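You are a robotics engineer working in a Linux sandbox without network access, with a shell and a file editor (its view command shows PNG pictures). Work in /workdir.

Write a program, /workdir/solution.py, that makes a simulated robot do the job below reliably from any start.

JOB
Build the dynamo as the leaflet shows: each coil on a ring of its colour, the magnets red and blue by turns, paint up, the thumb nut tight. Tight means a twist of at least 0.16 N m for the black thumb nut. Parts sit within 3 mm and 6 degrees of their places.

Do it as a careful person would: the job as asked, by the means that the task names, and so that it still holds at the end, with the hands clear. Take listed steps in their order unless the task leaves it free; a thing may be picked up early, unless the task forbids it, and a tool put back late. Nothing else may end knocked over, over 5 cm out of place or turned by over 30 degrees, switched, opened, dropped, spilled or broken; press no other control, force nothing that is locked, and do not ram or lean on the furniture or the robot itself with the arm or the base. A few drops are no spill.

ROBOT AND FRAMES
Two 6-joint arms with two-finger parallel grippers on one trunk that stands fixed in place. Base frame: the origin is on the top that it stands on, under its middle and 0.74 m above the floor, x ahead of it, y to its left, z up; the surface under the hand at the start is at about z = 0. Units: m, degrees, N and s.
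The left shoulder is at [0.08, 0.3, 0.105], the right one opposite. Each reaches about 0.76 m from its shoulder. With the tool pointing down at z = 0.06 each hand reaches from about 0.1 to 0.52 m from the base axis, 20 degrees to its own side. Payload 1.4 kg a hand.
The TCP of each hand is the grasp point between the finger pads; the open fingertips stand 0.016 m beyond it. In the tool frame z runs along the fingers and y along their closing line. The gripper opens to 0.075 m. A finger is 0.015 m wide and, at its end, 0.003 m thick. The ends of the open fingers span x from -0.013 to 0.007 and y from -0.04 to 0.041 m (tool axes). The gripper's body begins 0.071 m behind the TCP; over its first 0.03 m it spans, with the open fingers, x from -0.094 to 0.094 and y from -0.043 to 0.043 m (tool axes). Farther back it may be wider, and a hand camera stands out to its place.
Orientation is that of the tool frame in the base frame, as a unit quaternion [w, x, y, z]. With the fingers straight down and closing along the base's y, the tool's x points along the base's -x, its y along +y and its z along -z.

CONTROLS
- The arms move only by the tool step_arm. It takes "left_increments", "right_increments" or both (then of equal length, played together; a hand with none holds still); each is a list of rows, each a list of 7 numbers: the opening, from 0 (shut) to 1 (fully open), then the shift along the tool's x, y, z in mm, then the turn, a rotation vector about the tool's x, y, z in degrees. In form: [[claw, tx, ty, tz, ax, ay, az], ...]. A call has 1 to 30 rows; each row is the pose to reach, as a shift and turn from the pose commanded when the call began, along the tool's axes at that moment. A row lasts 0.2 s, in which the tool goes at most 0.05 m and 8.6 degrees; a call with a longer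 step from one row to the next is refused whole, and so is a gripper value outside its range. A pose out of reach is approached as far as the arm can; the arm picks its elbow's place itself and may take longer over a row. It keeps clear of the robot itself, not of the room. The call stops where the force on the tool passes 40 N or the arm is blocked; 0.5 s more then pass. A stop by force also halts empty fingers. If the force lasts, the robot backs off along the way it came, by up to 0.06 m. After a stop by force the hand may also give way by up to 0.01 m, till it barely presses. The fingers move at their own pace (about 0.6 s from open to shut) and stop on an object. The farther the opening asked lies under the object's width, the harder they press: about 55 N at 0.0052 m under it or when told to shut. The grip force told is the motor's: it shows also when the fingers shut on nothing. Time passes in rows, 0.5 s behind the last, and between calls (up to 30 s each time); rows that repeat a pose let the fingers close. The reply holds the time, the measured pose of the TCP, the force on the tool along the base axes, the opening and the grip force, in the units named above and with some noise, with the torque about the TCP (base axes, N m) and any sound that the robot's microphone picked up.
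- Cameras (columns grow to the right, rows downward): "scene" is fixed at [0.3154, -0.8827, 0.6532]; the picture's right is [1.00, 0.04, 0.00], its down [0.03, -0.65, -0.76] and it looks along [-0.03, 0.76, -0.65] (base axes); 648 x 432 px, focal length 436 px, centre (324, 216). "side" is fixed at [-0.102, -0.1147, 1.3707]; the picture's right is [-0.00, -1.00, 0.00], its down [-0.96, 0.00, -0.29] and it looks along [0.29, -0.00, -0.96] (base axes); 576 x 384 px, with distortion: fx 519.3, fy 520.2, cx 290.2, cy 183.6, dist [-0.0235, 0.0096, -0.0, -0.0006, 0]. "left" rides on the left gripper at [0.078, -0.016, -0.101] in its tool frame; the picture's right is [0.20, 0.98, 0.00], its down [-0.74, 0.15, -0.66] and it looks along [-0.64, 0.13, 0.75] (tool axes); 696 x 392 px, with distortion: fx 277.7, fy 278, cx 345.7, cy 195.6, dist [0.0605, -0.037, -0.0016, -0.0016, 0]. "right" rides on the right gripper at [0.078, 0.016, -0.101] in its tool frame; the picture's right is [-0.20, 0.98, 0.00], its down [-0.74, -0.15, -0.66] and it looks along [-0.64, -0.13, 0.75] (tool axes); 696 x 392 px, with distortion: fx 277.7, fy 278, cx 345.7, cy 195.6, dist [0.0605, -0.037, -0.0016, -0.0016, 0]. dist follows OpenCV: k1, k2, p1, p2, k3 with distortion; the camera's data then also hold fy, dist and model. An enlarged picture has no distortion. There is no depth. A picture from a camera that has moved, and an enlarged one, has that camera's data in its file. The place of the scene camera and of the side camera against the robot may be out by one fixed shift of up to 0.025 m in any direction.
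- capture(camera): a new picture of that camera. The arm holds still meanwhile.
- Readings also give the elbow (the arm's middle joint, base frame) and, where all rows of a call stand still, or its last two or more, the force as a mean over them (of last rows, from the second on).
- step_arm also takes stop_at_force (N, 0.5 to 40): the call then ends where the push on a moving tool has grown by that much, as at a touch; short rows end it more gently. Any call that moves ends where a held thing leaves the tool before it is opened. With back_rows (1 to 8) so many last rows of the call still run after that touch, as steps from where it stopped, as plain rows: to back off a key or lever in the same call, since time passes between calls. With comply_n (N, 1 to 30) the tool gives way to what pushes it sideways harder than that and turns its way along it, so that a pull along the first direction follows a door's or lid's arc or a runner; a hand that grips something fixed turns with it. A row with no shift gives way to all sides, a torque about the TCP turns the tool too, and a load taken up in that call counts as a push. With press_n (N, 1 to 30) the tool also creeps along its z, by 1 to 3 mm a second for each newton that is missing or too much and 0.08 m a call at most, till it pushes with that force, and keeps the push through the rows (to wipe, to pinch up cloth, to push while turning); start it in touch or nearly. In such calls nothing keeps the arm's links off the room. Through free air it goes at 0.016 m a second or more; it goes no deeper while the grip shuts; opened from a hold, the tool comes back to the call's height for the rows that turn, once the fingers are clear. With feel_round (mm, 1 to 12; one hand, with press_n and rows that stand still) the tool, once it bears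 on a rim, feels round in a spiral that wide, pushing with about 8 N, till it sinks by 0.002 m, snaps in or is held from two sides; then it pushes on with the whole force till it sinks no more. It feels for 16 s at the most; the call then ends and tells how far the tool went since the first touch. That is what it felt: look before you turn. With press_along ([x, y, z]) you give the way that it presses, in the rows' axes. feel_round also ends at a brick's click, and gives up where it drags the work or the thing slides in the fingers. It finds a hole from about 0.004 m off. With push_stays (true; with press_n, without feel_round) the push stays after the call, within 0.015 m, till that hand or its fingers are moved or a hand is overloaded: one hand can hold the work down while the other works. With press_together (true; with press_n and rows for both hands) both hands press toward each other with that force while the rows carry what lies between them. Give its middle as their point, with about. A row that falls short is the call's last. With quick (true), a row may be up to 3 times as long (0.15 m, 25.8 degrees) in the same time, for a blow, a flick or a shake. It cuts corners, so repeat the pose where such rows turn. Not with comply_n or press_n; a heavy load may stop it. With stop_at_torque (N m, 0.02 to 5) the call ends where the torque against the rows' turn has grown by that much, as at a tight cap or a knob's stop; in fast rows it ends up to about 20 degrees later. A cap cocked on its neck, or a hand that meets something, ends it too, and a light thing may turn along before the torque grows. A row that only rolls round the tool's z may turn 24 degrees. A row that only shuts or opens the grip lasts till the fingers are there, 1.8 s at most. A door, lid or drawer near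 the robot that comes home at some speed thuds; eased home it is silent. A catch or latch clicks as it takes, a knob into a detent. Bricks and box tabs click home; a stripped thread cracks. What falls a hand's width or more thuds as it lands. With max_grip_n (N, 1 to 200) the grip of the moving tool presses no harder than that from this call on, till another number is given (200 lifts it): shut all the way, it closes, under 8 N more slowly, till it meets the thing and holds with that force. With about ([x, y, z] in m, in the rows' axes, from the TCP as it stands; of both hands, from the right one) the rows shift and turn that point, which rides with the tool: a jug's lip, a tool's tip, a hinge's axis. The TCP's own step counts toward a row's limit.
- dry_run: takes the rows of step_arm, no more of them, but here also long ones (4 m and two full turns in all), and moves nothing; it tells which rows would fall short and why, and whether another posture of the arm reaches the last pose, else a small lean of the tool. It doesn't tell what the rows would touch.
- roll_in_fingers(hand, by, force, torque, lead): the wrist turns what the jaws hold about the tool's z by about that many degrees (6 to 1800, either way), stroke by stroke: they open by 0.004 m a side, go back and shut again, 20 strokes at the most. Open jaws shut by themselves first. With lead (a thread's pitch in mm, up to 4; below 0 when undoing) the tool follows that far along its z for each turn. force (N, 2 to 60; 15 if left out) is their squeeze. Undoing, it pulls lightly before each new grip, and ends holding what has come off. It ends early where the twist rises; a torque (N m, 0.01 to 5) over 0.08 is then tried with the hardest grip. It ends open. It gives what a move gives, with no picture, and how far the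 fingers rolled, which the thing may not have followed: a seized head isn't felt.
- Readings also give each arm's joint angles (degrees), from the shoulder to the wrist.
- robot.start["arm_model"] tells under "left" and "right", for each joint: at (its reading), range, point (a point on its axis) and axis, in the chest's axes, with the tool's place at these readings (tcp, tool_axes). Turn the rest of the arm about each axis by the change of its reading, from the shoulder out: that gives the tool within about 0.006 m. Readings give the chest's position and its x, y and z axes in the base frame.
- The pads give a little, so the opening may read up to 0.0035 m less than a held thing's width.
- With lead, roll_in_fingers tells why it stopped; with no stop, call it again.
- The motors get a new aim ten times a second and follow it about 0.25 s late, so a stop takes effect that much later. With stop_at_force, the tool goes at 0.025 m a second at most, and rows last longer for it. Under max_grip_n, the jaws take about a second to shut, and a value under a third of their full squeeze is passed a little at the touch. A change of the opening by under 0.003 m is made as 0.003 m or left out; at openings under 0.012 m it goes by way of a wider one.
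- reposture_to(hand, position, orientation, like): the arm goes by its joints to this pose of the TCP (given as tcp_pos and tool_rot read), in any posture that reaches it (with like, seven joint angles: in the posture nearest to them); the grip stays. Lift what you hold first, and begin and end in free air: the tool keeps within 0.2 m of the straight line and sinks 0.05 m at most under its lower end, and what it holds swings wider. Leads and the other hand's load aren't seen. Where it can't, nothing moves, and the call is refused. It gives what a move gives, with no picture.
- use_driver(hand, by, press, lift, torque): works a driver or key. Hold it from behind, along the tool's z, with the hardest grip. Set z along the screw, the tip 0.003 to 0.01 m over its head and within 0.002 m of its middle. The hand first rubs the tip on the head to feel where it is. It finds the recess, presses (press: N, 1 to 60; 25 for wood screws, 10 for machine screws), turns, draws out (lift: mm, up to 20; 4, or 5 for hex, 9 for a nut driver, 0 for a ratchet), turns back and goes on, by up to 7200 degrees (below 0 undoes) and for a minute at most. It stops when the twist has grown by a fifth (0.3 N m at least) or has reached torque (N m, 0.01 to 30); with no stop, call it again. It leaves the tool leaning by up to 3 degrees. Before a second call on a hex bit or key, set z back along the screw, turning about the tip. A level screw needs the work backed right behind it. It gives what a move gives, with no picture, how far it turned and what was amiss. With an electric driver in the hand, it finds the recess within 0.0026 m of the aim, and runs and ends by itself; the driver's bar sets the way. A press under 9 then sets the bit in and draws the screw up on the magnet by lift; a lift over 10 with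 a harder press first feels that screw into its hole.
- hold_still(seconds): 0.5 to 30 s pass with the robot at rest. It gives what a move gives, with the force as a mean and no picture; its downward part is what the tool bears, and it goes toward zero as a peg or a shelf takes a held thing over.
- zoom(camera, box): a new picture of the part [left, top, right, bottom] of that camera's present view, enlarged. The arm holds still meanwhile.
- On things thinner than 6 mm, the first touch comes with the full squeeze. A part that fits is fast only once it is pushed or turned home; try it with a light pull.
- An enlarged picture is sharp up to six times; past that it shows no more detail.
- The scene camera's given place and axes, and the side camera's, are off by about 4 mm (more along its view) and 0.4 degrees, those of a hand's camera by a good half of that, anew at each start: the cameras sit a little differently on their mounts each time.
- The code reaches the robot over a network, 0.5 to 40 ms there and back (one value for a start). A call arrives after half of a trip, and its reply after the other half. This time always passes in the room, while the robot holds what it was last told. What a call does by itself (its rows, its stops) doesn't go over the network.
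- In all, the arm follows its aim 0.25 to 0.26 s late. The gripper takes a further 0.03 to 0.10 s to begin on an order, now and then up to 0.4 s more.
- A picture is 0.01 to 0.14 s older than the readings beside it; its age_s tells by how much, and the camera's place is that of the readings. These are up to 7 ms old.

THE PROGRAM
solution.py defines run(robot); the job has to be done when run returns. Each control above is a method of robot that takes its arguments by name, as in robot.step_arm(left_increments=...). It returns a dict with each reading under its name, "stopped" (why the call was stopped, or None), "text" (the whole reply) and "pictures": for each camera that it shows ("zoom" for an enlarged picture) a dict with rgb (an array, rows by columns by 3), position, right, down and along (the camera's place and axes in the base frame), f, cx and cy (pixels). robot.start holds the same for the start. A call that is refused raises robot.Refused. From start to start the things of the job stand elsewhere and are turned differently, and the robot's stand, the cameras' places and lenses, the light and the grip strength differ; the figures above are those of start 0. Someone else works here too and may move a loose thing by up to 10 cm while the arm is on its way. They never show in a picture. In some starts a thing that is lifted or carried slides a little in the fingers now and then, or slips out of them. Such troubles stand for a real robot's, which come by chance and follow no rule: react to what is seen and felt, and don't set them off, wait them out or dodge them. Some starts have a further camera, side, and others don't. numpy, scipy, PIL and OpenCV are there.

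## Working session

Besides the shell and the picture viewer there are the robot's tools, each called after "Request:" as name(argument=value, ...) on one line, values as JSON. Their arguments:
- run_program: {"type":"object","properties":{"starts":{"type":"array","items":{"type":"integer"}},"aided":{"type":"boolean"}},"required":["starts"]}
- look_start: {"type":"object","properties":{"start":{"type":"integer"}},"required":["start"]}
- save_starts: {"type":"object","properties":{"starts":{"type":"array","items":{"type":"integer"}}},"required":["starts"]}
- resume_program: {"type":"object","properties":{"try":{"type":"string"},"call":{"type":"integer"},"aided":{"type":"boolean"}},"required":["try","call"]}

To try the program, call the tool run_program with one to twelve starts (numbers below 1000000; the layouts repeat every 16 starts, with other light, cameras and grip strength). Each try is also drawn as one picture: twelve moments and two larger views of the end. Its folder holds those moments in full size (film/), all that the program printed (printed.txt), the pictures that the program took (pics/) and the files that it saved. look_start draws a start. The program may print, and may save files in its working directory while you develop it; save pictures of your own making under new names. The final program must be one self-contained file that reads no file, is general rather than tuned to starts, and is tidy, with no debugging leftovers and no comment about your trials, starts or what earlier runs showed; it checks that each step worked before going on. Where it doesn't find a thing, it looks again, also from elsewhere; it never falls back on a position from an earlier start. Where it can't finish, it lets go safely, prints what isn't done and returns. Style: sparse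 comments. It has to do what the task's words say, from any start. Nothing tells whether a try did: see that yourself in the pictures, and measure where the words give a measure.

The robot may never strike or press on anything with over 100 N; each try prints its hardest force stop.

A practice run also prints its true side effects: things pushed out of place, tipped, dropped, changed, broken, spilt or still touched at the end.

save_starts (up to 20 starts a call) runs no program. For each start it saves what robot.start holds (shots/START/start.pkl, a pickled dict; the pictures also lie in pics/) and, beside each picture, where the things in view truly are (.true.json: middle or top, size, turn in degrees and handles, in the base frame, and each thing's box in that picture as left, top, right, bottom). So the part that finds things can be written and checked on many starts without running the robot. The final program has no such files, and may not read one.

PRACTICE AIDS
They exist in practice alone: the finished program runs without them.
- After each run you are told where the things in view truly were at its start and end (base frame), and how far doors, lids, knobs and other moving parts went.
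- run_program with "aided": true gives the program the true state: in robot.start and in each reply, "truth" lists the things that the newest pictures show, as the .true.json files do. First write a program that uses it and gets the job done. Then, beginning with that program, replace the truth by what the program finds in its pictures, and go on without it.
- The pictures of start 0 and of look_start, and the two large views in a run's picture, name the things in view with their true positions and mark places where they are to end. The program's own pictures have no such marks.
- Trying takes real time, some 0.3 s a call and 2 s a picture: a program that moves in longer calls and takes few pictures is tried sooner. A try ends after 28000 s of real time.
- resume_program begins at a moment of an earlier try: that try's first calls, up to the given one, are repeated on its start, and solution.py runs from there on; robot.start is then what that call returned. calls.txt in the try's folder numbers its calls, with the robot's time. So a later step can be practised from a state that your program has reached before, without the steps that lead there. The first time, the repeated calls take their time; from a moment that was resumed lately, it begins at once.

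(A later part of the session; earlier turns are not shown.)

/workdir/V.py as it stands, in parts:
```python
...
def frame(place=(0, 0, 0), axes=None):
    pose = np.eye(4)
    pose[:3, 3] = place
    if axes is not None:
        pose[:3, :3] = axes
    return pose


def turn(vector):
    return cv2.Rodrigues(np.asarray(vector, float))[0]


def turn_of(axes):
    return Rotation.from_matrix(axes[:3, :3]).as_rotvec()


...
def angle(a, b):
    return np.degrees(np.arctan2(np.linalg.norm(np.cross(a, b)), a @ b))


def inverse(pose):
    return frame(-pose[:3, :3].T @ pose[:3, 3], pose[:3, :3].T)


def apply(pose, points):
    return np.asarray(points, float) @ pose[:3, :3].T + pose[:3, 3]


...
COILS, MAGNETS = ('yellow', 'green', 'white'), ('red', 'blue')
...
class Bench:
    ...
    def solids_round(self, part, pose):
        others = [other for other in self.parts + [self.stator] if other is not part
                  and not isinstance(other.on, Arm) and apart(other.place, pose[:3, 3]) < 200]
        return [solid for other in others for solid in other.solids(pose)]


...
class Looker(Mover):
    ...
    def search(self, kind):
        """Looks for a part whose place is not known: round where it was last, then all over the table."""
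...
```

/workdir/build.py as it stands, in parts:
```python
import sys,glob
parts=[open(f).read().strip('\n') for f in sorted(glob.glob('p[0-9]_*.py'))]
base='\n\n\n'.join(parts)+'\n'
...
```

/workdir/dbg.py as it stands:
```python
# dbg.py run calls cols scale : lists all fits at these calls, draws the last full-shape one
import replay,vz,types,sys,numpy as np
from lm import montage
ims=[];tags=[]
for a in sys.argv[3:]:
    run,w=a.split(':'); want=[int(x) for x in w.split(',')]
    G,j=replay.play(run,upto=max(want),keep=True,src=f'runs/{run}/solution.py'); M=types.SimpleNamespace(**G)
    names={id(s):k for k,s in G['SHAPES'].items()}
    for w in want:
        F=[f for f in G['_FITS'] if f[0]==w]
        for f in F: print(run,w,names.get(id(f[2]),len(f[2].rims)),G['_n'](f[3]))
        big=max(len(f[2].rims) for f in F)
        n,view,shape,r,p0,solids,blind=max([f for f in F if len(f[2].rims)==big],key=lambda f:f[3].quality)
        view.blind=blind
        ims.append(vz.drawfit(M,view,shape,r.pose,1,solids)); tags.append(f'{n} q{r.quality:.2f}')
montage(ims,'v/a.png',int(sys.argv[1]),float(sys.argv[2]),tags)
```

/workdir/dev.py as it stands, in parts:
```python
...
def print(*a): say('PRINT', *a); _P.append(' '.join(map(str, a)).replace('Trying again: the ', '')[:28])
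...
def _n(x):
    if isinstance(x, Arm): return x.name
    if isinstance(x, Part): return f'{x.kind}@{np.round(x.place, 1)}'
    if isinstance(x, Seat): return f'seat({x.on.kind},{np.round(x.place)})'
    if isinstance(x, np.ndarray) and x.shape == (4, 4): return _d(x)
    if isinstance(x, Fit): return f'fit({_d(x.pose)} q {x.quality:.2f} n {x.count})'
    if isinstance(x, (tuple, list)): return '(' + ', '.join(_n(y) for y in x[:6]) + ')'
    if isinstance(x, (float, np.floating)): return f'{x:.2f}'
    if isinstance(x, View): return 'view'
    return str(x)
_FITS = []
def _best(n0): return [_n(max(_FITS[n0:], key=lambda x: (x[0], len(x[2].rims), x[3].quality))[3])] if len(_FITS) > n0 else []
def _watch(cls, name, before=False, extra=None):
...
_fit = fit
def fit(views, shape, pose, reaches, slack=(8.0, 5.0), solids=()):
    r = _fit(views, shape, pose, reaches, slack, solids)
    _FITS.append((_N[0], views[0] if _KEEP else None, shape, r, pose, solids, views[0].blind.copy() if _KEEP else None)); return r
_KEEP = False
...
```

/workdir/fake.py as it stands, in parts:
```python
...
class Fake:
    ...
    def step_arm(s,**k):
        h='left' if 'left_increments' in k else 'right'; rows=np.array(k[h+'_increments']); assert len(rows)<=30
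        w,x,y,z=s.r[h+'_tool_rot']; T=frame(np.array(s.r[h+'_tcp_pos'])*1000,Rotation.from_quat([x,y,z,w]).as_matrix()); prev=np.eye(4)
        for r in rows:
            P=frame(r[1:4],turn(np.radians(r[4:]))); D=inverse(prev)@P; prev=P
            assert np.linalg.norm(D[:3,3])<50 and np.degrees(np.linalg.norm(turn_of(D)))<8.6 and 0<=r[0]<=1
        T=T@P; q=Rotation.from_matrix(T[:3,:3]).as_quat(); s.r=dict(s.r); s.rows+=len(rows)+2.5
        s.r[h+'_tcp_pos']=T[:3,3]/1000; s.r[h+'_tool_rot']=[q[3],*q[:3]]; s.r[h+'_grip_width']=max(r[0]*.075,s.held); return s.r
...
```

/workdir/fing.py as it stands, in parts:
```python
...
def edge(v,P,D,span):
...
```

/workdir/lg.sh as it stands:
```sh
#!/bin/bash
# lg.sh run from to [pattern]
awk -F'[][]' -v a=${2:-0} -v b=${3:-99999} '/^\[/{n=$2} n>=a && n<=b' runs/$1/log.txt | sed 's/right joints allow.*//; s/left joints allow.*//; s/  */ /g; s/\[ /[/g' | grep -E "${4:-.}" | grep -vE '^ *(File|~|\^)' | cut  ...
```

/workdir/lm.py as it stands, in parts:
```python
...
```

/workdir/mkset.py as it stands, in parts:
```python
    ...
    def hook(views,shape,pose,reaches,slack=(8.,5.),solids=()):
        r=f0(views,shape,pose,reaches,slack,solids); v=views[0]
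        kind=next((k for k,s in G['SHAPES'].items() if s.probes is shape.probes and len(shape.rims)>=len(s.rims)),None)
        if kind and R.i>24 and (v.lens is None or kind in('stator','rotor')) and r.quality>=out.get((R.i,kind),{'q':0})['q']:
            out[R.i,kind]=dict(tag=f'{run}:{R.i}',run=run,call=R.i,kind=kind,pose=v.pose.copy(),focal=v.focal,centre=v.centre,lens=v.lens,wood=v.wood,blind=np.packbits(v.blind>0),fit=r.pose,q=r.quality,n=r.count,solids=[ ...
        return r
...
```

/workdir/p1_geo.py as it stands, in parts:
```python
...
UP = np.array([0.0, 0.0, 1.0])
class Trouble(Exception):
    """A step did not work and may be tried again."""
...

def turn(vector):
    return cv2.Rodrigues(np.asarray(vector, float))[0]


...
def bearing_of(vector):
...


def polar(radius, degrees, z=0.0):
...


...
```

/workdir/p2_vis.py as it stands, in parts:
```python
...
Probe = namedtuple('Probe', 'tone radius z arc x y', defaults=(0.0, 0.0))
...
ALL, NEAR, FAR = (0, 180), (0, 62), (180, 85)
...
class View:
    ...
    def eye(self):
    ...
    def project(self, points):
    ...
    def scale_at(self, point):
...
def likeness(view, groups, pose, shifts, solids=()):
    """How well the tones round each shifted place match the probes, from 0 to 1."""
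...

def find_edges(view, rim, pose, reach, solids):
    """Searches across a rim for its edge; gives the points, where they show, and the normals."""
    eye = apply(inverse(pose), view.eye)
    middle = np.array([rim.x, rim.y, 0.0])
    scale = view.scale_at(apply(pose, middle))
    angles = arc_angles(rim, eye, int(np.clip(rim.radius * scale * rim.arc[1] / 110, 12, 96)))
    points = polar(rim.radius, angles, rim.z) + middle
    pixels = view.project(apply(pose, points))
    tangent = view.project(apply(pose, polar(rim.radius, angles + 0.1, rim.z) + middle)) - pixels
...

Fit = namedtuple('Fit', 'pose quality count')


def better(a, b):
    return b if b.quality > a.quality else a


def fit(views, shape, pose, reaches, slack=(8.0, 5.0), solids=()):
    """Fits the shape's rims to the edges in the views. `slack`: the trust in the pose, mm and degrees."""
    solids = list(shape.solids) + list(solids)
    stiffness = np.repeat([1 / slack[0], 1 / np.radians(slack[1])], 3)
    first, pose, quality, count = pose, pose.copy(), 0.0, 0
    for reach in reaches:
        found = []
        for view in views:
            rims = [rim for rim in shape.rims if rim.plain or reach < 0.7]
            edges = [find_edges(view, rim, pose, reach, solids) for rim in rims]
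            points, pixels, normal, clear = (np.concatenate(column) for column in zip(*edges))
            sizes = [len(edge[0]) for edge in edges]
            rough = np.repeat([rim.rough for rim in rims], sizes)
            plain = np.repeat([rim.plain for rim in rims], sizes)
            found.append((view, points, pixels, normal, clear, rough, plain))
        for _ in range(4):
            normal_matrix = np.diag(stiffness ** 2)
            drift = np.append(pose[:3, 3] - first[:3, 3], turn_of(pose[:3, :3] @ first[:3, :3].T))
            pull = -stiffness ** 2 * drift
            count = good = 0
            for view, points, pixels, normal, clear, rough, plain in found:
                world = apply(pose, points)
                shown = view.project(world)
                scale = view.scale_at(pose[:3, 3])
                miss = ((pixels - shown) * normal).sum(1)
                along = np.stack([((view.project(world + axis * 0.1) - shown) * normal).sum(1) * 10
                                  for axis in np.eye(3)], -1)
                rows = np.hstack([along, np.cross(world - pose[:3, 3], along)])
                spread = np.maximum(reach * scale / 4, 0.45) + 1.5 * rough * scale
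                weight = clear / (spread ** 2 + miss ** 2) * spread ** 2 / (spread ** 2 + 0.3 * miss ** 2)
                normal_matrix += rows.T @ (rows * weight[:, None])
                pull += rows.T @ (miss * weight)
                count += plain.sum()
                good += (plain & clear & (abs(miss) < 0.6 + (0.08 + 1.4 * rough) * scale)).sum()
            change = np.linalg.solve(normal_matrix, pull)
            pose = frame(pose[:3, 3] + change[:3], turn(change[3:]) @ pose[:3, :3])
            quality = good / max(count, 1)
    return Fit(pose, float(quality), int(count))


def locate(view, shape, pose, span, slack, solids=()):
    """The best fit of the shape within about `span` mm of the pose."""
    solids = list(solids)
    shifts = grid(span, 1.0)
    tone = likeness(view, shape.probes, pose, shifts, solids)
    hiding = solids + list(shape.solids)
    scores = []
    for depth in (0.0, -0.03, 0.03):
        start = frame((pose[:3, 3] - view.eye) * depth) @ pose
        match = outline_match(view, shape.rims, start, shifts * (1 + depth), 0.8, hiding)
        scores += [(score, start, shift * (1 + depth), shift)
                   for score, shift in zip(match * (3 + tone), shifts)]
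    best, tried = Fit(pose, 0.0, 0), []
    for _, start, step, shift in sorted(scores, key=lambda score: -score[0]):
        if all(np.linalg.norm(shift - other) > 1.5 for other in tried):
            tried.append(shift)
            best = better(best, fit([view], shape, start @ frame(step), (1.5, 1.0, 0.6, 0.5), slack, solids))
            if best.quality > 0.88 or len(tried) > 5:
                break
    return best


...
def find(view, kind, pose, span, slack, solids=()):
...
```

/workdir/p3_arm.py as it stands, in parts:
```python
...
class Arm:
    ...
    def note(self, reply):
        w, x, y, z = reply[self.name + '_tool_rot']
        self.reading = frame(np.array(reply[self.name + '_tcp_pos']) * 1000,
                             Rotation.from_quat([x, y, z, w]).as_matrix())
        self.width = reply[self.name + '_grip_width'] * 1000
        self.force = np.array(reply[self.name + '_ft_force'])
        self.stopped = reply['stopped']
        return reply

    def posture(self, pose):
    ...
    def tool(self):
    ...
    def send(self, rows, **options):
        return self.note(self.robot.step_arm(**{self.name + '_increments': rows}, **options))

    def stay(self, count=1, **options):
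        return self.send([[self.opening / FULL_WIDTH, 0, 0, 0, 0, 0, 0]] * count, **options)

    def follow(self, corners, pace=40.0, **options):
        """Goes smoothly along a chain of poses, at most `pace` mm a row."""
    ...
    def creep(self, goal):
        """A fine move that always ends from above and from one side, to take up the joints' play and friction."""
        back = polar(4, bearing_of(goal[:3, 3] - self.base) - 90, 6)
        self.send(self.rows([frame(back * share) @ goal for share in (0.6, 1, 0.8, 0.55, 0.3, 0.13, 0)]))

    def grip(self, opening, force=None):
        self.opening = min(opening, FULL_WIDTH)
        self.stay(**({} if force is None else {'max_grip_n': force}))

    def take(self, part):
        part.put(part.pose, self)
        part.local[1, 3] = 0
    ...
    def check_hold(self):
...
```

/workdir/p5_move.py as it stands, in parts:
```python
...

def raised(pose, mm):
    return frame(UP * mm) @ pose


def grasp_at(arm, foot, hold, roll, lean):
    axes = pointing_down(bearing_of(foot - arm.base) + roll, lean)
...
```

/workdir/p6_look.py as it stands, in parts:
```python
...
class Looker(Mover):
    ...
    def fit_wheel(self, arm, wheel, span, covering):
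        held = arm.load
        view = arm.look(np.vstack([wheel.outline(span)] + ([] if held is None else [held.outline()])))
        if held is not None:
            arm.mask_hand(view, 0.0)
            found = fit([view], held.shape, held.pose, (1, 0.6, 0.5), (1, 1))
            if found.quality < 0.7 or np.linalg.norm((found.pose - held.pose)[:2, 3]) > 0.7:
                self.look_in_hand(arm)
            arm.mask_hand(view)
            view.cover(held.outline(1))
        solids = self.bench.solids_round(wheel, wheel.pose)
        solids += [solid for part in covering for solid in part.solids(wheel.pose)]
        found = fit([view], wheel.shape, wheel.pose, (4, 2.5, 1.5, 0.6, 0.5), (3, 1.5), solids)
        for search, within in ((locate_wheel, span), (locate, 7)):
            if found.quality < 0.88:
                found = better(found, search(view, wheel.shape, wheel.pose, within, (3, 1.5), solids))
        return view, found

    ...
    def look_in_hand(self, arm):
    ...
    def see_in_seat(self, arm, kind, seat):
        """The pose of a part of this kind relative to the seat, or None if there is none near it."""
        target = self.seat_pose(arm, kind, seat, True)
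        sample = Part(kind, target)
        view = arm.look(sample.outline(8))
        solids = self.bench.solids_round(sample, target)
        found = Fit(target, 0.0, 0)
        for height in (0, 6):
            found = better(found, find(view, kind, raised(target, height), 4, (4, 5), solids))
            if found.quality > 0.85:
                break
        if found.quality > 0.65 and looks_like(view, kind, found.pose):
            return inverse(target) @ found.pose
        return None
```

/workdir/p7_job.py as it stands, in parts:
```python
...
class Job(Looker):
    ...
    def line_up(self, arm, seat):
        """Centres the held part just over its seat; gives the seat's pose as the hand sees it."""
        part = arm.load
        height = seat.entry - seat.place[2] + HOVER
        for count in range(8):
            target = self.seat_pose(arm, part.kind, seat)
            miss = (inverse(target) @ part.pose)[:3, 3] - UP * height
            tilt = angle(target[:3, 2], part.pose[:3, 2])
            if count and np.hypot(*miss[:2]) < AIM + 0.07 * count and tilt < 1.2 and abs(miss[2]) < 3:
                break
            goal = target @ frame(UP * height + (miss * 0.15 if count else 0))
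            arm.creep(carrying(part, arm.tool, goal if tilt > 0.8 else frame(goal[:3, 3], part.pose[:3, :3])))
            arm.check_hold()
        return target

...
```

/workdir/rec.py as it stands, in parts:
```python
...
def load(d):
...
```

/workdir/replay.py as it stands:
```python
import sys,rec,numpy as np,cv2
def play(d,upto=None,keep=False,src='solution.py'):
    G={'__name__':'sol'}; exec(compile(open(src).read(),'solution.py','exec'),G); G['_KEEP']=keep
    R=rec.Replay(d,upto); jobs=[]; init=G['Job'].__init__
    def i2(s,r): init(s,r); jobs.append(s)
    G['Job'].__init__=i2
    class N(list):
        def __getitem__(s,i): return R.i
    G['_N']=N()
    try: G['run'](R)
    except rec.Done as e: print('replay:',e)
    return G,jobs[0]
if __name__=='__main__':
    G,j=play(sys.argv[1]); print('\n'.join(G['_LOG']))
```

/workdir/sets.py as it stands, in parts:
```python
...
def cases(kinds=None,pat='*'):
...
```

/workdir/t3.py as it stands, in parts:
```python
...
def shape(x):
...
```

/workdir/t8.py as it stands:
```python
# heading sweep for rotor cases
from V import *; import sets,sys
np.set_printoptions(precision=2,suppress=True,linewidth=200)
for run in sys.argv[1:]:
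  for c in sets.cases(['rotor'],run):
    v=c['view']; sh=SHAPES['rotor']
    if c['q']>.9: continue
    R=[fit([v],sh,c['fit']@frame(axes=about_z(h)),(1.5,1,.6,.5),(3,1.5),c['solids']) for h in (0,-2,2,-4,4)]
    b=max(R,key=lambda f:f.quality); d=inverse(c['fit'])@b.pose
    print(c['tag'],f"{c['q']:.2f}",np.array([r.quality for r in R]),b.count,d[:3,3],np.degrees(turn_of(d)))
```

View /workdir/v/a.png

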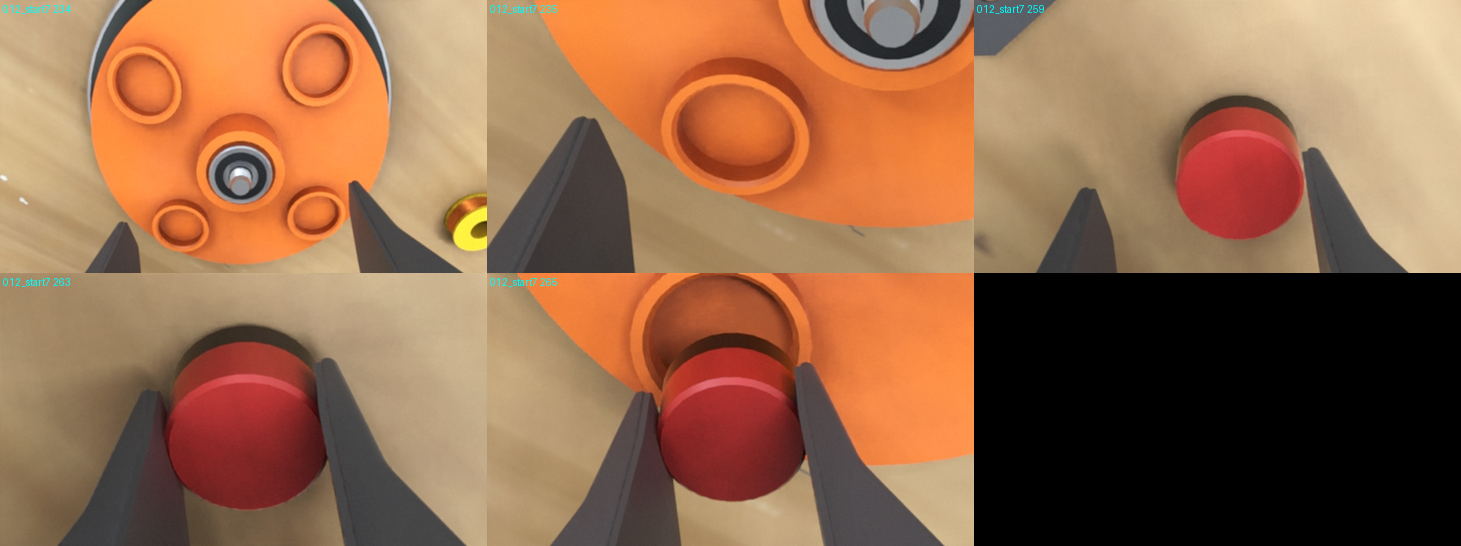

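```bash
cd /workdir && export OMP_NUM_THREADS=1 && python3 dbg.py 2 1.0 012_start7:263,265,228,259 | cut -c1-150; cat vz.py
```

```text
rotor has shifted in the fin|rotor slipped out of the fin|red slipped out of the finge
replay: end
012_start7 263 red fit([  75.68 -147.9     2.16] tilt [-0.19 -0.11] yaw -0.1 q 0.85 n 115)
012_start7 263 red fit([  74.84 -148.53    3.23] tilt [0.93 4.27] yaw -0.8 q 0.61 n 114)
012_start7 263 red fit([  75.67 -147.92    2.19] tilt [-0.2  -0.11] yaw -0.1 q 0.86 n 115)
012_start7 263 red fit([  72.85 -150.5     8.58] tilt [10.91 -4.93] yaw -0.2 q 0.87 n 112)
012_start7 263 red fit([  77.24 -150.81    4.97] tilt [-1.26 -0.04] yaw -0.0 q 0.13 n 128)
012_start7 263 red fit([  75.21 -151.44    4.05] tilt [0.48 1.44] yaw 0.0 q 0.19 n 124)
012_start7 265 red fit([318.2  -50.41  56.31] tilt [ 3.18 -8.4 ] yaw -20.4 q 0.94 n 105)
012_start7 228 red fit([ 152.2  -185.98    1.87] tilt [-0.61 -0.09] yaw -0.2 q 0.90 n 115)
012_start7 259 red fit([  75.5  -147.01    3.44] tilt [0.31 0.14] yaw 0.0 q 0.99 n 107)
import numpy as np, cv2, pickle
from lm import montage
def drawfit(M,view,shape,pose,S=1,solids=(),im=None,gamma=0.8):
    if im is None:
        im=(255*(view.rgb/255)**gamma).astype(np.uint8); im[view.blind>0]=im[view.blind>0]//2+(0,0,60)
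        im=cv2.resize(im,None,fx=S,fy=S,interpolation=cv2.INTER_CUBIC)
    eye=M.apply(M.inverse(pose),view.eye)
    for rim in shape.rims:
        P=M.polar(rim.radius,M.arc_angles(rim,eye,int(rim.arc[1]/5)),rim.z)+(rim.x,rim.y,0)
        P=P[~M.hidden(P,eye,list(shape.solids)+list(solids))]
        for u in view.project(M.apply(pose,P)): cv2.circle(im,tuple(np.clip(np.round((u+.5)*S-.5),-99,9999).astype(int).tolist()),1,(255,0,255),-1)
    return im
```

View /workdir/v/a.png

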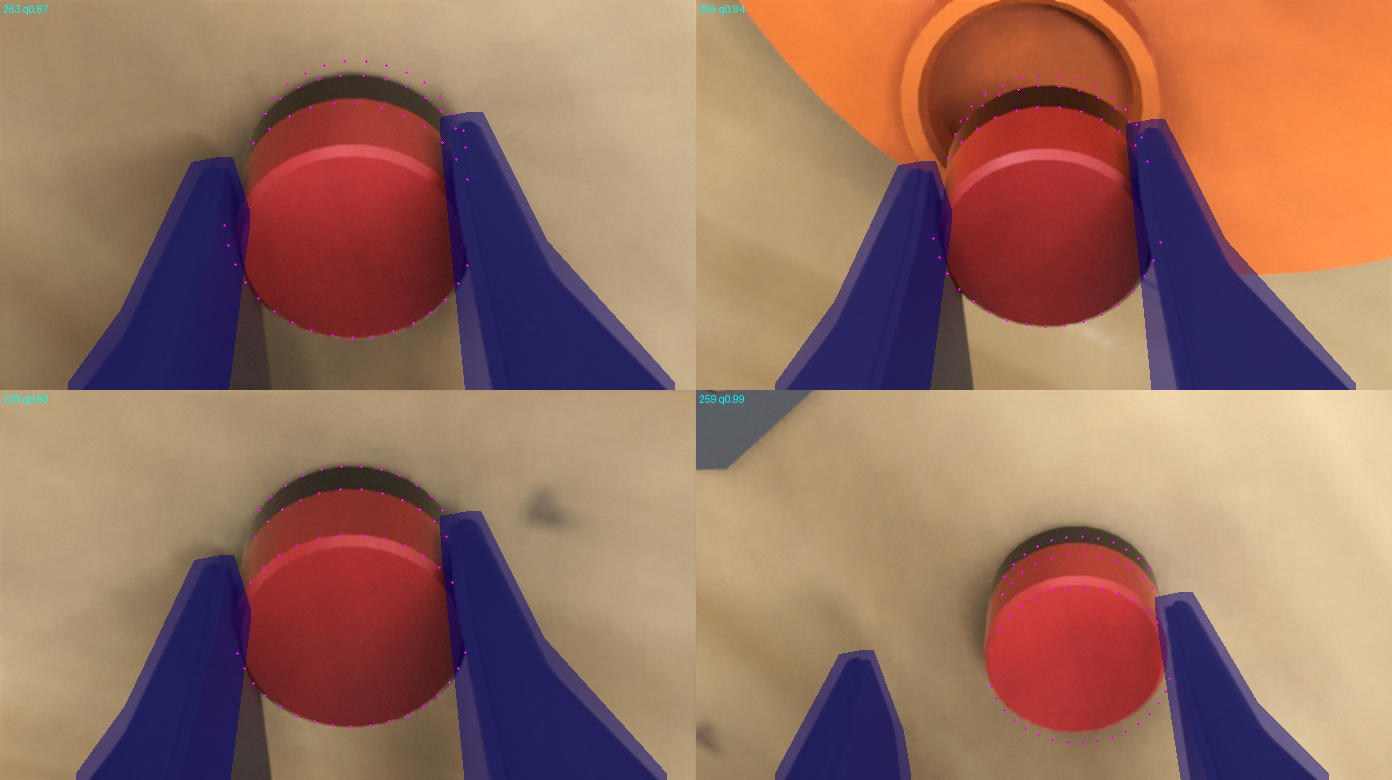

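```bash
cd /workdir && export OMP_NUM_THREADS=1 && cp V.py V0.py && python3 - <<'E'
s=open('p2_vis.py').read()
s=s.replace("""Fit = namedtuple('Fit', 'pose quality count')


def better(a, b):
    return b if b.quality > a.quality else a
""","""# The share of the points on the plain rims that lie on an edge, their number, and that share for all rims.
Fit = namedtuple('Fit', 'pose quality count support', defaults=(0.0, 0, 0.0))


def better(a, b):
    return b if b.quality + b.support > a.quality + a.support else a
""")
s=s.replace("""    first, pose, quality, count = pose, pose.copy(), 0.0, 0
    for reach in reaches:
        found = []
        for view in views:
            rims = [rim for rim in shape.rims if rim.plain or reach < 0.7]
            edges = [find_edges(view, rim, pose, reach, solids) for rim in rims]
            points, pixels, normal, clear = (np.concatenate(column) for column in zip(*edges))
            sizes = [len(edge[0]) for edge in edges]
            rough = np.repeat([rim.rough for rim in rims], sizes)
            plain = np.repeat([rim.plain for rim in rims], sizes)
            found.append((view, points, pixels, normal, clear, rough, plain))
        for _ in range(4):
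            normal_matrix = np.diag(stiffness ** 2)
            drift = np.append(pose[:3, 3] - first[:3, 3], turn_of(pose[:3, :3] @ first[:3, :3].T))
            pull = -stiffness ** 2 * drift
            count = good = 0
            for view, points, pixels, normal, clear, rough, plain in found:
                world = apply(pose, points)
                shown = view.project(world)
                scale = view.scale_at(pose[:3, 3])
                miss = ((pixels - shown) * normal).sum(1)
                along = np.stack([((view.project(world + axis * 0.1) - shown) * normal).sum(1) * 10
                                  for axis in np.eye(3)], -1)
                rows = np.hstack([along, np.cross(world - pose[:3, 3], along)])
                spread = np.maximum(reach * scale / 4, 0.45) + 1.5 * rough * scale
                weight = clear / (spread ** 2 + miss ** 2) * spread ** 2 / (spread ** 2 + 0.3 * miss ** 2)
                normal_matrix += rows.T @ (rows * weight[:, None])
                pull += rows.T @ (miss * weight)
                count += plain.sum()
                good += (plain & clear & (abs(miss) < 0.6 + (0.08 + 1.4 * rough) * scale)).sum()
            change = np.linalg.solve(normal_matrix, pull)
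            pose = frame(pose[:3, 3] + change[:3], turn(change[3:]) @ pose[:3, :3])
            quality = good / max(count, 1)
    return Fit(pose, float(quality), int(count))
""","""    first, scale = pose, view.scale_at(pose[:3, 3])
    for reach in reaches:
        rims = [rim for rim in shape.rims if rim.plain or reach < 0.7]
        edges = [find_edges(view, rim, pose, reach, solids) for rim in rims]
        points, pixels, normal, clear = (np.concatenate(column) for column in zip(*edges))
        sizes = [len(edge[0]) for edge in edges]
        rough = np.repeat([rim.rough for rim in rims], sizes)
        plain = np.repeat([rim.plain for rim in rims], sizes)
        spread = np.maximum(reach * scale / 4, 0.45) + 1.5 * rough * scale
        for _ in range(4):
            world = apply(pose, points)
            shown = view.project(world)
            miss = ((pixels - shown) * normal).sum(1)
            along = np.stack([((view.project(world + axis * 0.1) - shown) * normal).sum(1) * 10
                              for axis in np.eye(3)], -1)
            rows = np.hstack([along, np.cross(world - pose[:3, 3], along)])
            weight = clear / (spread ** 2 + miss ** 2) * spread ** 2 / (spread ** 2 + 0.3 * miss ** 2)
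            drift = np.append(pose[:3, 3] - first[:3, 3], turn_of(pose[:3, :3] @ first[:3, :3].T))
            change = np.linalg.solve(np.diag(stiffness ** 2) + rows.T @ (rows * weight[:, None]),
                                     rows.T @ (miss * weight) - stiffness ** 2 * drift)
            pose = frame(pose[:3, 3] + change[:3], turn(change[3:]) @ pose[:3, :3])
    good = clear & (abs(miss) < 0.6 + (0.08 + 1.4 * rough) * scale)
    return Fit(pose, (good & plain).sum() / max(plain.sum(), 1), int(plain.sum()), good.sum() / max(len(good), 1))
""")
s=s.replace("def fit(views, shape","def fit(view, shape").replace("to the edges in the views.","to the edges in the view.")
s=s.replace("if best.quality > 0.88 or len(tried) > 5:","if min(best.quality, best.support + 0.15) > 0.88 or len(tried) > 5:")
s=s.replace("Fit(pose, 0.0, 0)","Fit(pose)")
open('p2_vis.py','w').write(s)
import glob,re
for f in glob.glob('p[0-9]_*.py')+['t6.py','t8.py']:
    s=open(f).read(); s=re.sub(r'fit\(\[(\w+)\],',r'fit(\1,',s); s=re.sub(r'Fit\(([\w.]+), 0\.0, 0\)',r'Fit(\1)',s); open(f,'w').write(s)
s=open('dev.py').read(); s=s.replace('def fit(views,','def fit(view,').replace('_fit(views,','_fit(view,').replace('views[0]','view').replace("q {x.quality:.2f} n {x.count})","q {x.quality:.2f}/{x.support:.2f} n {x.count})").replace("x[3].quality))[3])]","x[3].quality + x[3].support))[3])]"); open('dev.py','w').write(s)
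for f in ('mkset.py',):
    s=open(f).read(); s=s.replace("v=views[0]","v=views[0] if isinstance(views,list) else views"); open(f,'w').write(s)
E
python3 build.py; cat > t11.py <<'E'
import sys,collections,numpy as np,sets,V,V0
np.set_printoptions(precision=2,suppress=True); res=collections.defaultdict(list); rng=np.random.default_rng(1)
for n,c in enumerate(sets.cases(None,'012*')):
    k=c['kind']; v=c['view']
    if c['q']<.66 or k in('stator','rotor') or v.scale_at(c['fit'][:3,3])<5 : continue
    p0=V.frame(rng.normal(0,1.5,3))@c['fit']
    a=V0.find(v,k,p0,8,(2,3),c['solids']); b=V.find(v,k,p0,8,(2,3),c['solids'])
    d=V.inverse(a.pose)@b.pose; e=np.linalg.norm(d[:3,3]); t=V.angle(d[:3,2],V.UP)
    res['coil' if k in V.COILS else k].append((b.quality,b.support))
    if e>1 or t>2: print(c['tag'],k,f'old q{a.quality:.2f} tilt {V.angle(a.pose[:3,2],V.UP):.1f} new q{b.quality:.2f}/{b.support:.2f} tilt {V.angle(b.pose[:3,2],V.UP):.1f} d {e:.1f}')
for k,r in res.items(): r=np.array(r); print(k,len(r),np.percentile(r[:,0],[0,5,50]),np.percentile(r[:,1],[0,5,50]))
E
python3 t11.py
```

```text
012_start0:295 blue old q0.91 tilt 2.2 new q0.92/0.73 tilt 2.8 d 0.7
012_start0:445 nut old q0.87 tilt 3.4 new q0.88/0.88 tilt 5.0 d 2.9
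012_start12:178 red old q0.91 tilt 3.5 new q0.96/0.77 tilt 3.9 d 5.1
012_start15:231 red old q0.83 tilt 14.9 new q0.78/0.69 tilt 13.6 d 8.5
012_start15:241 red old q0.91 tilt 6.7 new q0.90/0.93 tilt 0.9 d 1.6
012_start15:277 blue old q1.00 tilt 0.5 new q0.95/0.77 tilt 3.9 d 3.2
012_start15:312 nut old q0.97 tilt 0.7 new q0.88/0.88 tilt 0.6 d 1.5
012_start15:332 nut old q0.88 tilt 4.3 new q0.89/0.89 tilt 0.7 d 6.5
coil 49 [0.52 0.92 0.99] [0.62 0.9  0.97]
sleeve 26 [0.83 0.86 0.97] [0.83 0.86 0.97]
bearing 48 [0.98 0.99 1.  ] [0.88 0.9  0.96]
red 35 [0.78 0.79 0.94] [0.56 0.59 0.95]
blue 27 [0.87 0.88 0.96] [0.59 0.67 0.97]
nut 24 [0.82 0.84 0.93] [0.82 0.84 0.93]
```

```bash
cd /workdir && export OMP_NUM_THREADS=1 && W=200 ./lg.sh 012_start0 400 426 "nut|NUT" | grep -v plan | cut -c1-190; W=200 ./lg.sh 012_start15 288 305 "nut|NUT|look_in" | grep -v plan | cut -c1-190; python3 - <<'E'
import sets
print([c['tag'] for c in sets.cases(['nut'],'012*') if c['q']>.6])
E
```

```text
[403] >> pick right nut@[305.5 -550.6 0. ] 0 0.00
[406] !! close_look Trouble the nut is not where it was fit([288.47 -539.3 5.34] tilt [0.33 -0.23] yaw -0.0 q 0.51 n 177)
[406] nut trouble the nut is not where it was
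[409] >> search nut
[411] >> pick right nut@[379.8 -511.3 0. ] 0 0.00
[413] << close_look right nut@[382.9 -511.7 -0.7] fit([382.88 -511.71 -1.27] tilt [-0.8 0.21] yaw -0.0 q 1.00 n 178)
[425] NUT lowered [0.4 -0.62 7.78]
[426] NUT seen [0.28 -0.72 7.62] [36.76 309.92 90.68 0.07 0.02 0. ]
[426] NUT mode 0
[289] << close_look right nut@[225.8 -479.9 -0.7] fit([225.63 -479.68 -1.05] tilt [-0.34 0.53] yaw -0.0 q 0.98 n 188)
[291] << close_look right nut@[225.7 -480. -0.4] fit([225.61 -479.9 -0.58] tilt [-0.78 0.93] yaw -0.0 q 0.95 n 182)
[296] << look_in_hand right fit([225.91 -479.9 0.13] tilt [-1.03 1.12] yaw 0.0 q 0.94 n 215) local [-0.76 -0.3 18.41] [-0.4 1.49]
[298] << look_in_hand right fit([303.84 -6.25 85.68] tilt [0.7 -0.88] yaw 98.1 q 0.99 n 215) local [-1.49 -0.42 19.11] [0.2 1.57]
[304] NUT lowered [1.14 0.36 7.38]
[305] << look_in_hand right fit([299.89 -7.37 71.53] tilt [-0.21 -0.29] yaw 98.0 q 0.97 n 217) local [-0.72 -0.4 18.86] [-0.74 1.63]
[305] NUT seen [0.68 -0.26 7.62] [50.67 377.44 90.39 -0.21 0.02 -0.01]
[305] NUT mode 1
['012_start0:413', '012_start0:417', '012_start0:419', '012_start0:420', '012_start0:422', '012_start0:424', '012_start0:426', '012_start0:428', '012_start0:431', '012_start0:434', '012_start0:437', '012_start0:440', '012_start0:445', '012_start15:289', '012_start15:291', '012_start15:296', '012_start15:298', '012_start15:299', '012_start15:301', '012_start15:303', '012_start15:305', '012_start15:307', '012_start15:309', '012_start15:312', '012_start15:315', '012_start15:318', '012_start15:321', '012_start15:324', '012_start15:327', '012_start15:332']
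```

```bash
cd /workdir && export OMP_NUM_THREADS=1 && python3 t6.py 3 nut! 2>/dev/null; python3 t6.py 3 x 012_start0:413 012_start0:419 012_start0:445 012_start15:298 012_start15:315 012_start15:332; python3 - <<'E'
from PIL import Image
im=Image.open('/workdir/v/a.png'); print(im.size)
E
```

```text
(2349, 876)
```

View /workdir/v/a.png

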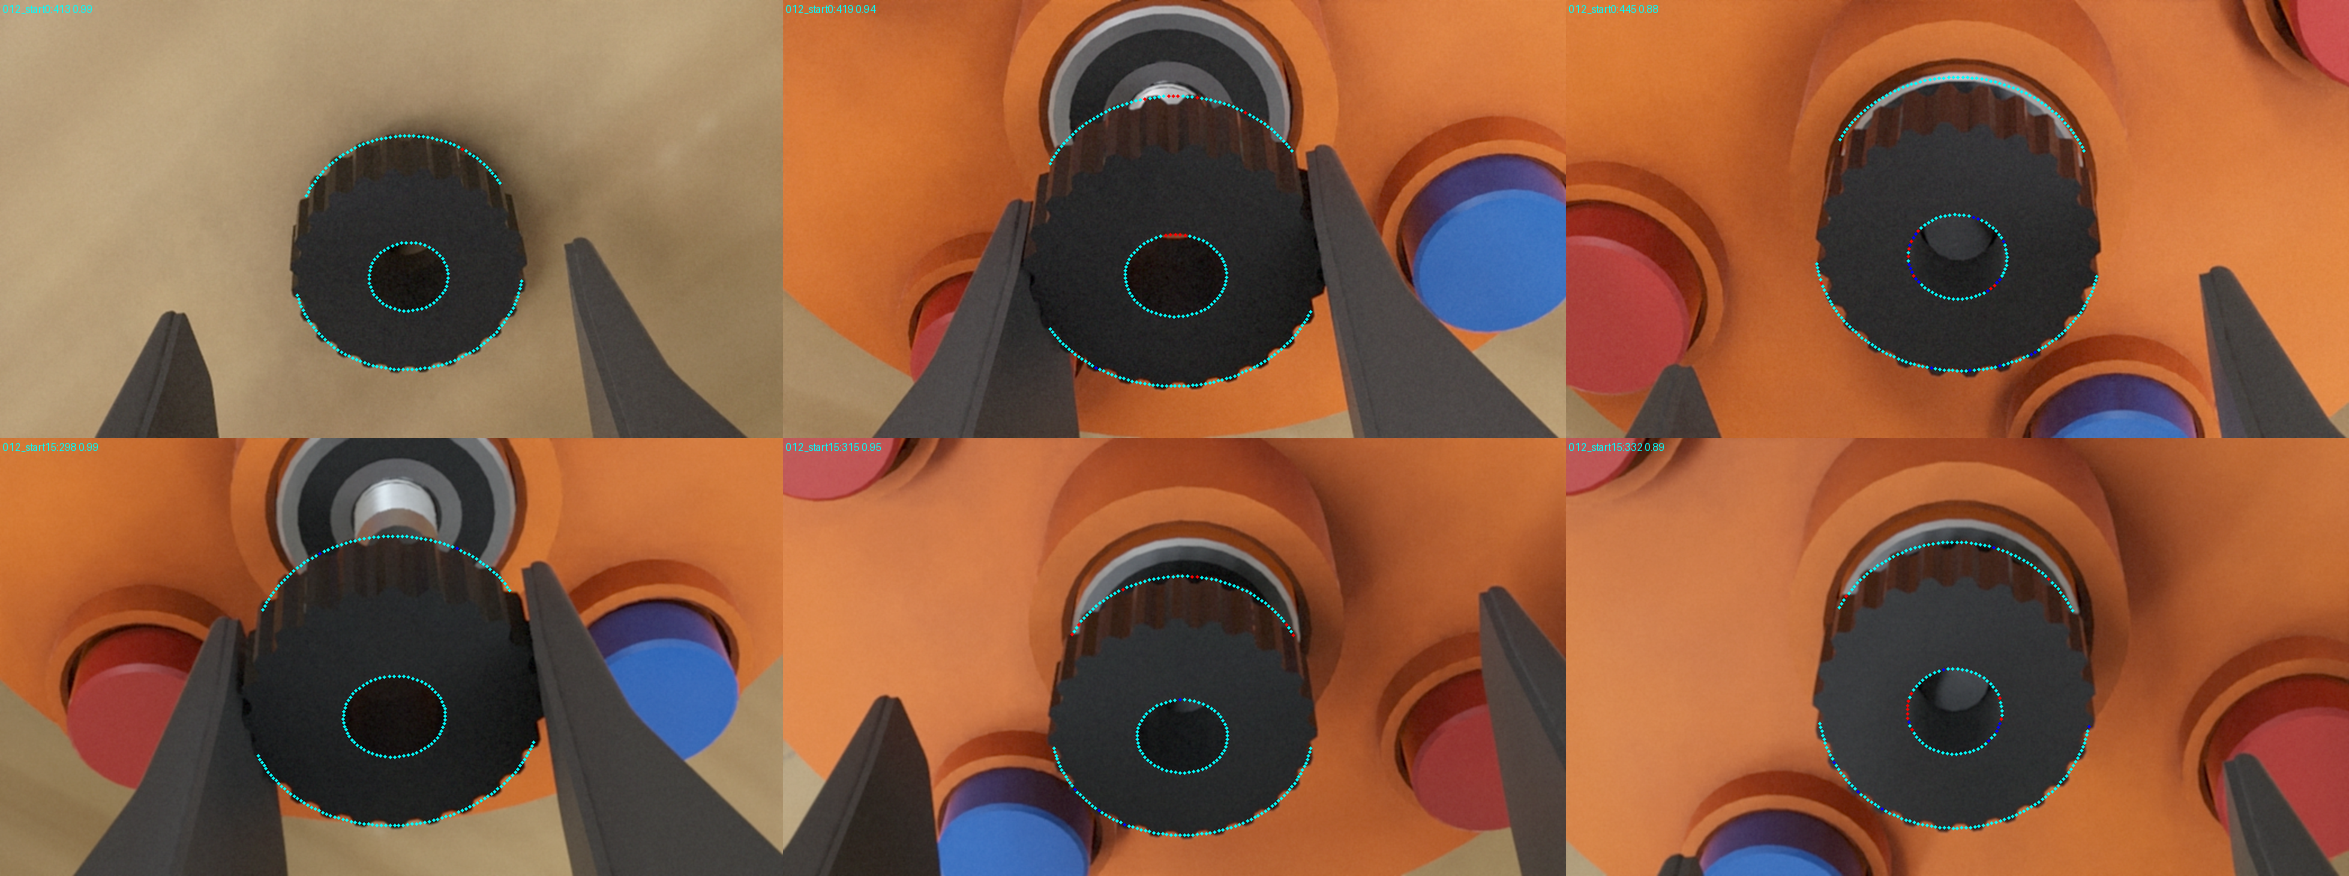

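```bash
cd /workdir && export OMP_NUM_THREADS=1 && mkdir -p bak/3 && cp p*.py dev.py bak/3/ && python3 - <<'E'
def sub(f,a,b):
    s=open(f).read(); assert a in s,(f,a); open(f,'w').write(s.replace(a,b))
sub('p2_vis.py','''def find_edges(''','''def height_over(view, tone, radius, pose):
    """How far above its place a part stands whose seat fixes its axis, from the far edge of its top."""
    heights = np.arange(-4, 12, 0.5)
    probes = [[Probe(tone, radius - 1.3, 15, ALL)], [Probe('-' + tone, radius + 1.3, 15, FAR)]]
    score = likeness(view, probes, pose, heights[:, None] * UP)
    return heights[score > score.max() - 0.1].mean() if score.max() > 0.7 else None


def find_edges(''')
sub('p6_look.py','''        solids = self.bench.solids_round(sample, target)
''','''        if kind in MAGNETS + ('nut',):
            height = height_over(view, *(('dark', 15.5) if kind == 'nut' else (kind, 12.5)), target)
            return None if height is None else frame(UP * height)
        solids = self.bench.solids_round(sample, target)
''')
sub('p3_arm.py','''        return self.note(self.robot.step_arm(**{self.name + '_increments': rows}, **options))
''','''        try:
            self.note(self.robot.step_arm(**{self.name + '_increments': rows}, **options))
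        except self.robot.Refused as reason:
            raise Trouble(f'a move of the {self.name} arm was refused ({reason})') from None
''')
sub('p3_arm.py','''        return self.send([[self.opening''','''        self.send([[self.opening''')
sub('p3_arm.py','''        self.stopped = reply['stopped']
        return reply
''','''        self.stopped = reply['stopped']
''')
sub('p3_arm.py','''        back = polar(4, bearing_of(goal[:3, 3] - self.base) - 90, 6)
        self.send(self.rows([frame(back * share) @ goal for share in (0.6, 1, 0.8, 0.55, 0.3, 0.13, 0)]))
''','''        back = polar(4, bearing_of(goal[:3, 3] - self.base) - 90, 6)
        step = inverse(self.tool) @ goal
        if np.linalg.norm(step[:3, 3]) > 15 or np.linalg.norm(turn_of(step)) > np.radians(5):
            self.follow([raised(self.tool, 4), frame(back) @ goal], 10.0)
        self.send(self.rows([frame(back * share) @ goal for share in (0.6, 1, 0.8, 0.55, 0.3, 0.13, 0)]))
        self.check_hold()
        if self.stopped or (self.force[2] > 10 and self.tool[2, 3] > goal[2, 3] + 4):
            raise Trouble(f'something is in the way of the {self.name} hand')
''')
sub('p5_move.py','''def raised(pose, mm):
    return frame(UP * mm) @ pose


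''','')
sub('p1_geo.py','''def turn(vector):''','''def raised(pose, mm):
    return frame(UP * mm) @ pose


def turn(vector):''')
sub('p7_job.py','''frame(goal[:3, 3], part.pose[:3, :3])))
            arm.check_hold()
''','''frame(goal[:3, 3], part.pose[:3, :3])))
''')
sub('p7_job.py','''        self.look_in_hand(arm)
        if not any(self.push_in''','''        self.look_in_hand(arm)
        if angle(part.pose[:3, 2], UP) > 10:
            raise Trouble(f'the {part.kind} has tilted in the fingers')
        if not any(self.push_in''')
E
grep -n "F \[" runs/012_start12/log.txt | sed -n '/^[0-9]*:\[2[01][0-9]\]/p' | cut -c1-190 | tail -14
```

```text
247:[200]     step r 7 [ 0.   -0.26  0.76  2.26  0.    0.01  0.  ]  -> [ 353.8 -104.1   71. ] F [ 2.3 -2.3 24.3] w 23.8 t 243.9  
249:[202]     step r 7 [ 0.   -0.44  0.88  1.51  0.    0.01  0.  ]  -> [ 353.6 -104.1   70.6] F [ 6.6 -0.1 27.9] w 23.8 t 246.1  
251:[203]     step r 6 [ 0.   -0.78  0.   16.41  0.    0.01  0.  ] {'stop_at_force': 14.0} -> [ 354.  -105.4   73.2] F [ 0.4 -0.9 14.8] w 23.8 t 247.5 stopped in row 5 (right hand): the forc
252:[204]     step r 1 [ 0.   -0.06 -0.13  1.99  0.   -0.   -0.  ]  -> [ 354.1 -105.2   72.9] F [ 3.6  0.  19.6] w 23.8 t 248.3  stops so far: 1, the hardest at 44 N
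255:[206]     step r 7 [ 0.   -2.62  0.87  1.4  -1.14  0.54  0.04]  -> [ 354.1 -105.4   72.6] F [ 4.9  1.1 21.4] w 23.8 t 250.5  stops so far: 1, the hardest at 44 N
258:[209]     step r 7 [ 0.   -2.06  0.9   2.93  0.    0.01  0.  ]  -> [ 352.7 -105.8   71.3] F [ 3.3  0.4 23.2] w 23.8 t 253.0  stops so far: 1, the hardest at 44 N
260:[211]     step r 7 [ 0.   -2.26  0.88  2.94  0.    0.01  0.  ]  -> [ 352.4 -105.1   70.7] F [ 4.7 -0.3 27.3] w 23.8 t 255.2  stops so far: 1, the hardest at 44 N
262:[213]     step r 7 [ 0.   -2.33  0.81  2.91  0.    0.01  0.  ]  -> [ 352.3 -105.    69.4] F [ 6.2 -0.8 30.2] w 23.8 t 257.4  stops so far: 1, the hardest at 44 N
264:[215]     step r 7 [ 0.   -2.41  0.75  2.87  0.    0.01  0.  ]  -> [ 352.6 -104.8   67.9] F [ 6.9 -1.  31.2] w 23.8 t 259.6  stops so far: 1, the hardest at 44 N
266:[217]     step r 7 [ 0.   -2.07  0.84  2.94  0.44 -1.02 -0.05]  -> [ 351.5 -104.7   66.4] F [ 6.3 -0.3 33.3] w 23.8 t 261.9  stops so far: 1, the hardest at 44 N
268:[219]     step r 7 [ 0.   -2.62  0.55  2.8   0.    0.01  0.  ]  -> [ 351.5 -104.2   66.1] F [ 6.1  0.6 37.2] w 23.8 t 264.1  stops so far: 1, the hardest at 44 N
```

```bash
cd /workdir && export OMP_NUM_THREADS=1 && python3 - <<'E'
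import re,glob,numpy as np
F=[]
for f in glob.glob('runs/01[12]*/log.txt'):
    if '012_start12' in f: continue
    for l in open(f):
        m=re.search(r"step [lr] 7 \[[^\]]*\]  -> \[[^\]]*\] F \[([^\]]*)\]",l)
        if m: F.append([float(x) for x in m.group(1).split()])
F=np.array(F); print(len(F),np.percentile(F,[0,1,50,99,100],axis=0))
E
python3 - <<'E'
import pickle
s,r=pickle.load(open('/workdir/runs/012_start0/rec.pkl','rb'))
print(r[438][2]['text']); print([k for k in r[438][2]]); print(r[437][2]['text'][:300])
E
```

```text
133 [[-4.4   -4.7   -2.6  ]
 [-3.872 -4.336 -2.136]
 [ 0.8   -0.1    0.5  ]
 [ 4.18   3.768  2.268]
 [ 4.9    5.2    8.2  ]]
clock: 682.6
left_tcp_pos: [0.2887, 0.3005, 0.1476]
left_tool_rot: [-0.002, 0.017, 1.0, 0.007]
left_ft_force: [0.4, -0.5, 1.3]
left_mean force: [-0.05, 0.02, -0.01]
left_wrist_torque: [-0.03, 0.0, -0.01]
left_grip_width: 0.0148
left_grasp_force: 0.0
left_joint angles: [0.7, 0.5, 0.0, 99.0, 80.7, 90.8, -1.3]
left_elbow: [0.082, 0.3, 0.3688]
right_tcp_pos: [0.3045, -0.1078, 0.0849]
right_tool_rot: [-0.002, -0.6, 0.8, 0.003]
right_ft_force: [0.0, 1.8, 2.1]
right_mean force: [1.16, 0.99, 0.72]
right_wrist_torque: [0.01, 0.0, 0.0]
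right_grip_width: 0.048
right_grasp_force: 0.1
right_joint angles: [42.2, 17.3, 0.0, 93.8, 69.2, 89.7, -31.5]
right_elbow: [0.1329, -0.2341, 0.3569]
chest position: [0.0001, -0.0001, 0.1049]
chest axes: [[1.0, 0.0, 0.0], [0.0, 1.0, 0.0], [0.0, 0.0, 1.0]]
fingers rolled: 115.0
strokes: 3
stopped: the twist at the wrist rose to the torque asked for
['stopped', 'text', 'clock', 'left_tcp_pos', 'left_tool_rot', 'left_ft_force', 'left_mean force', 'left_wrist_torque', 'left_grip_width', 'left_grasp_force', 'left_joint angles', 'left_elbow', 'right_tcp_pos', 'right_tool_rot', 'right_ft_force', 'right_mean force', 'right_wrist_torque', 'right_grip_width', 'right_grasp_force', 'right_joint angles', 'right_elbow', 'chest position', 'chest axes', 'fingers rolled', 'strokes', 'truth', 'pictures']
1.75 times; it has an f, cx and cy of its own
```

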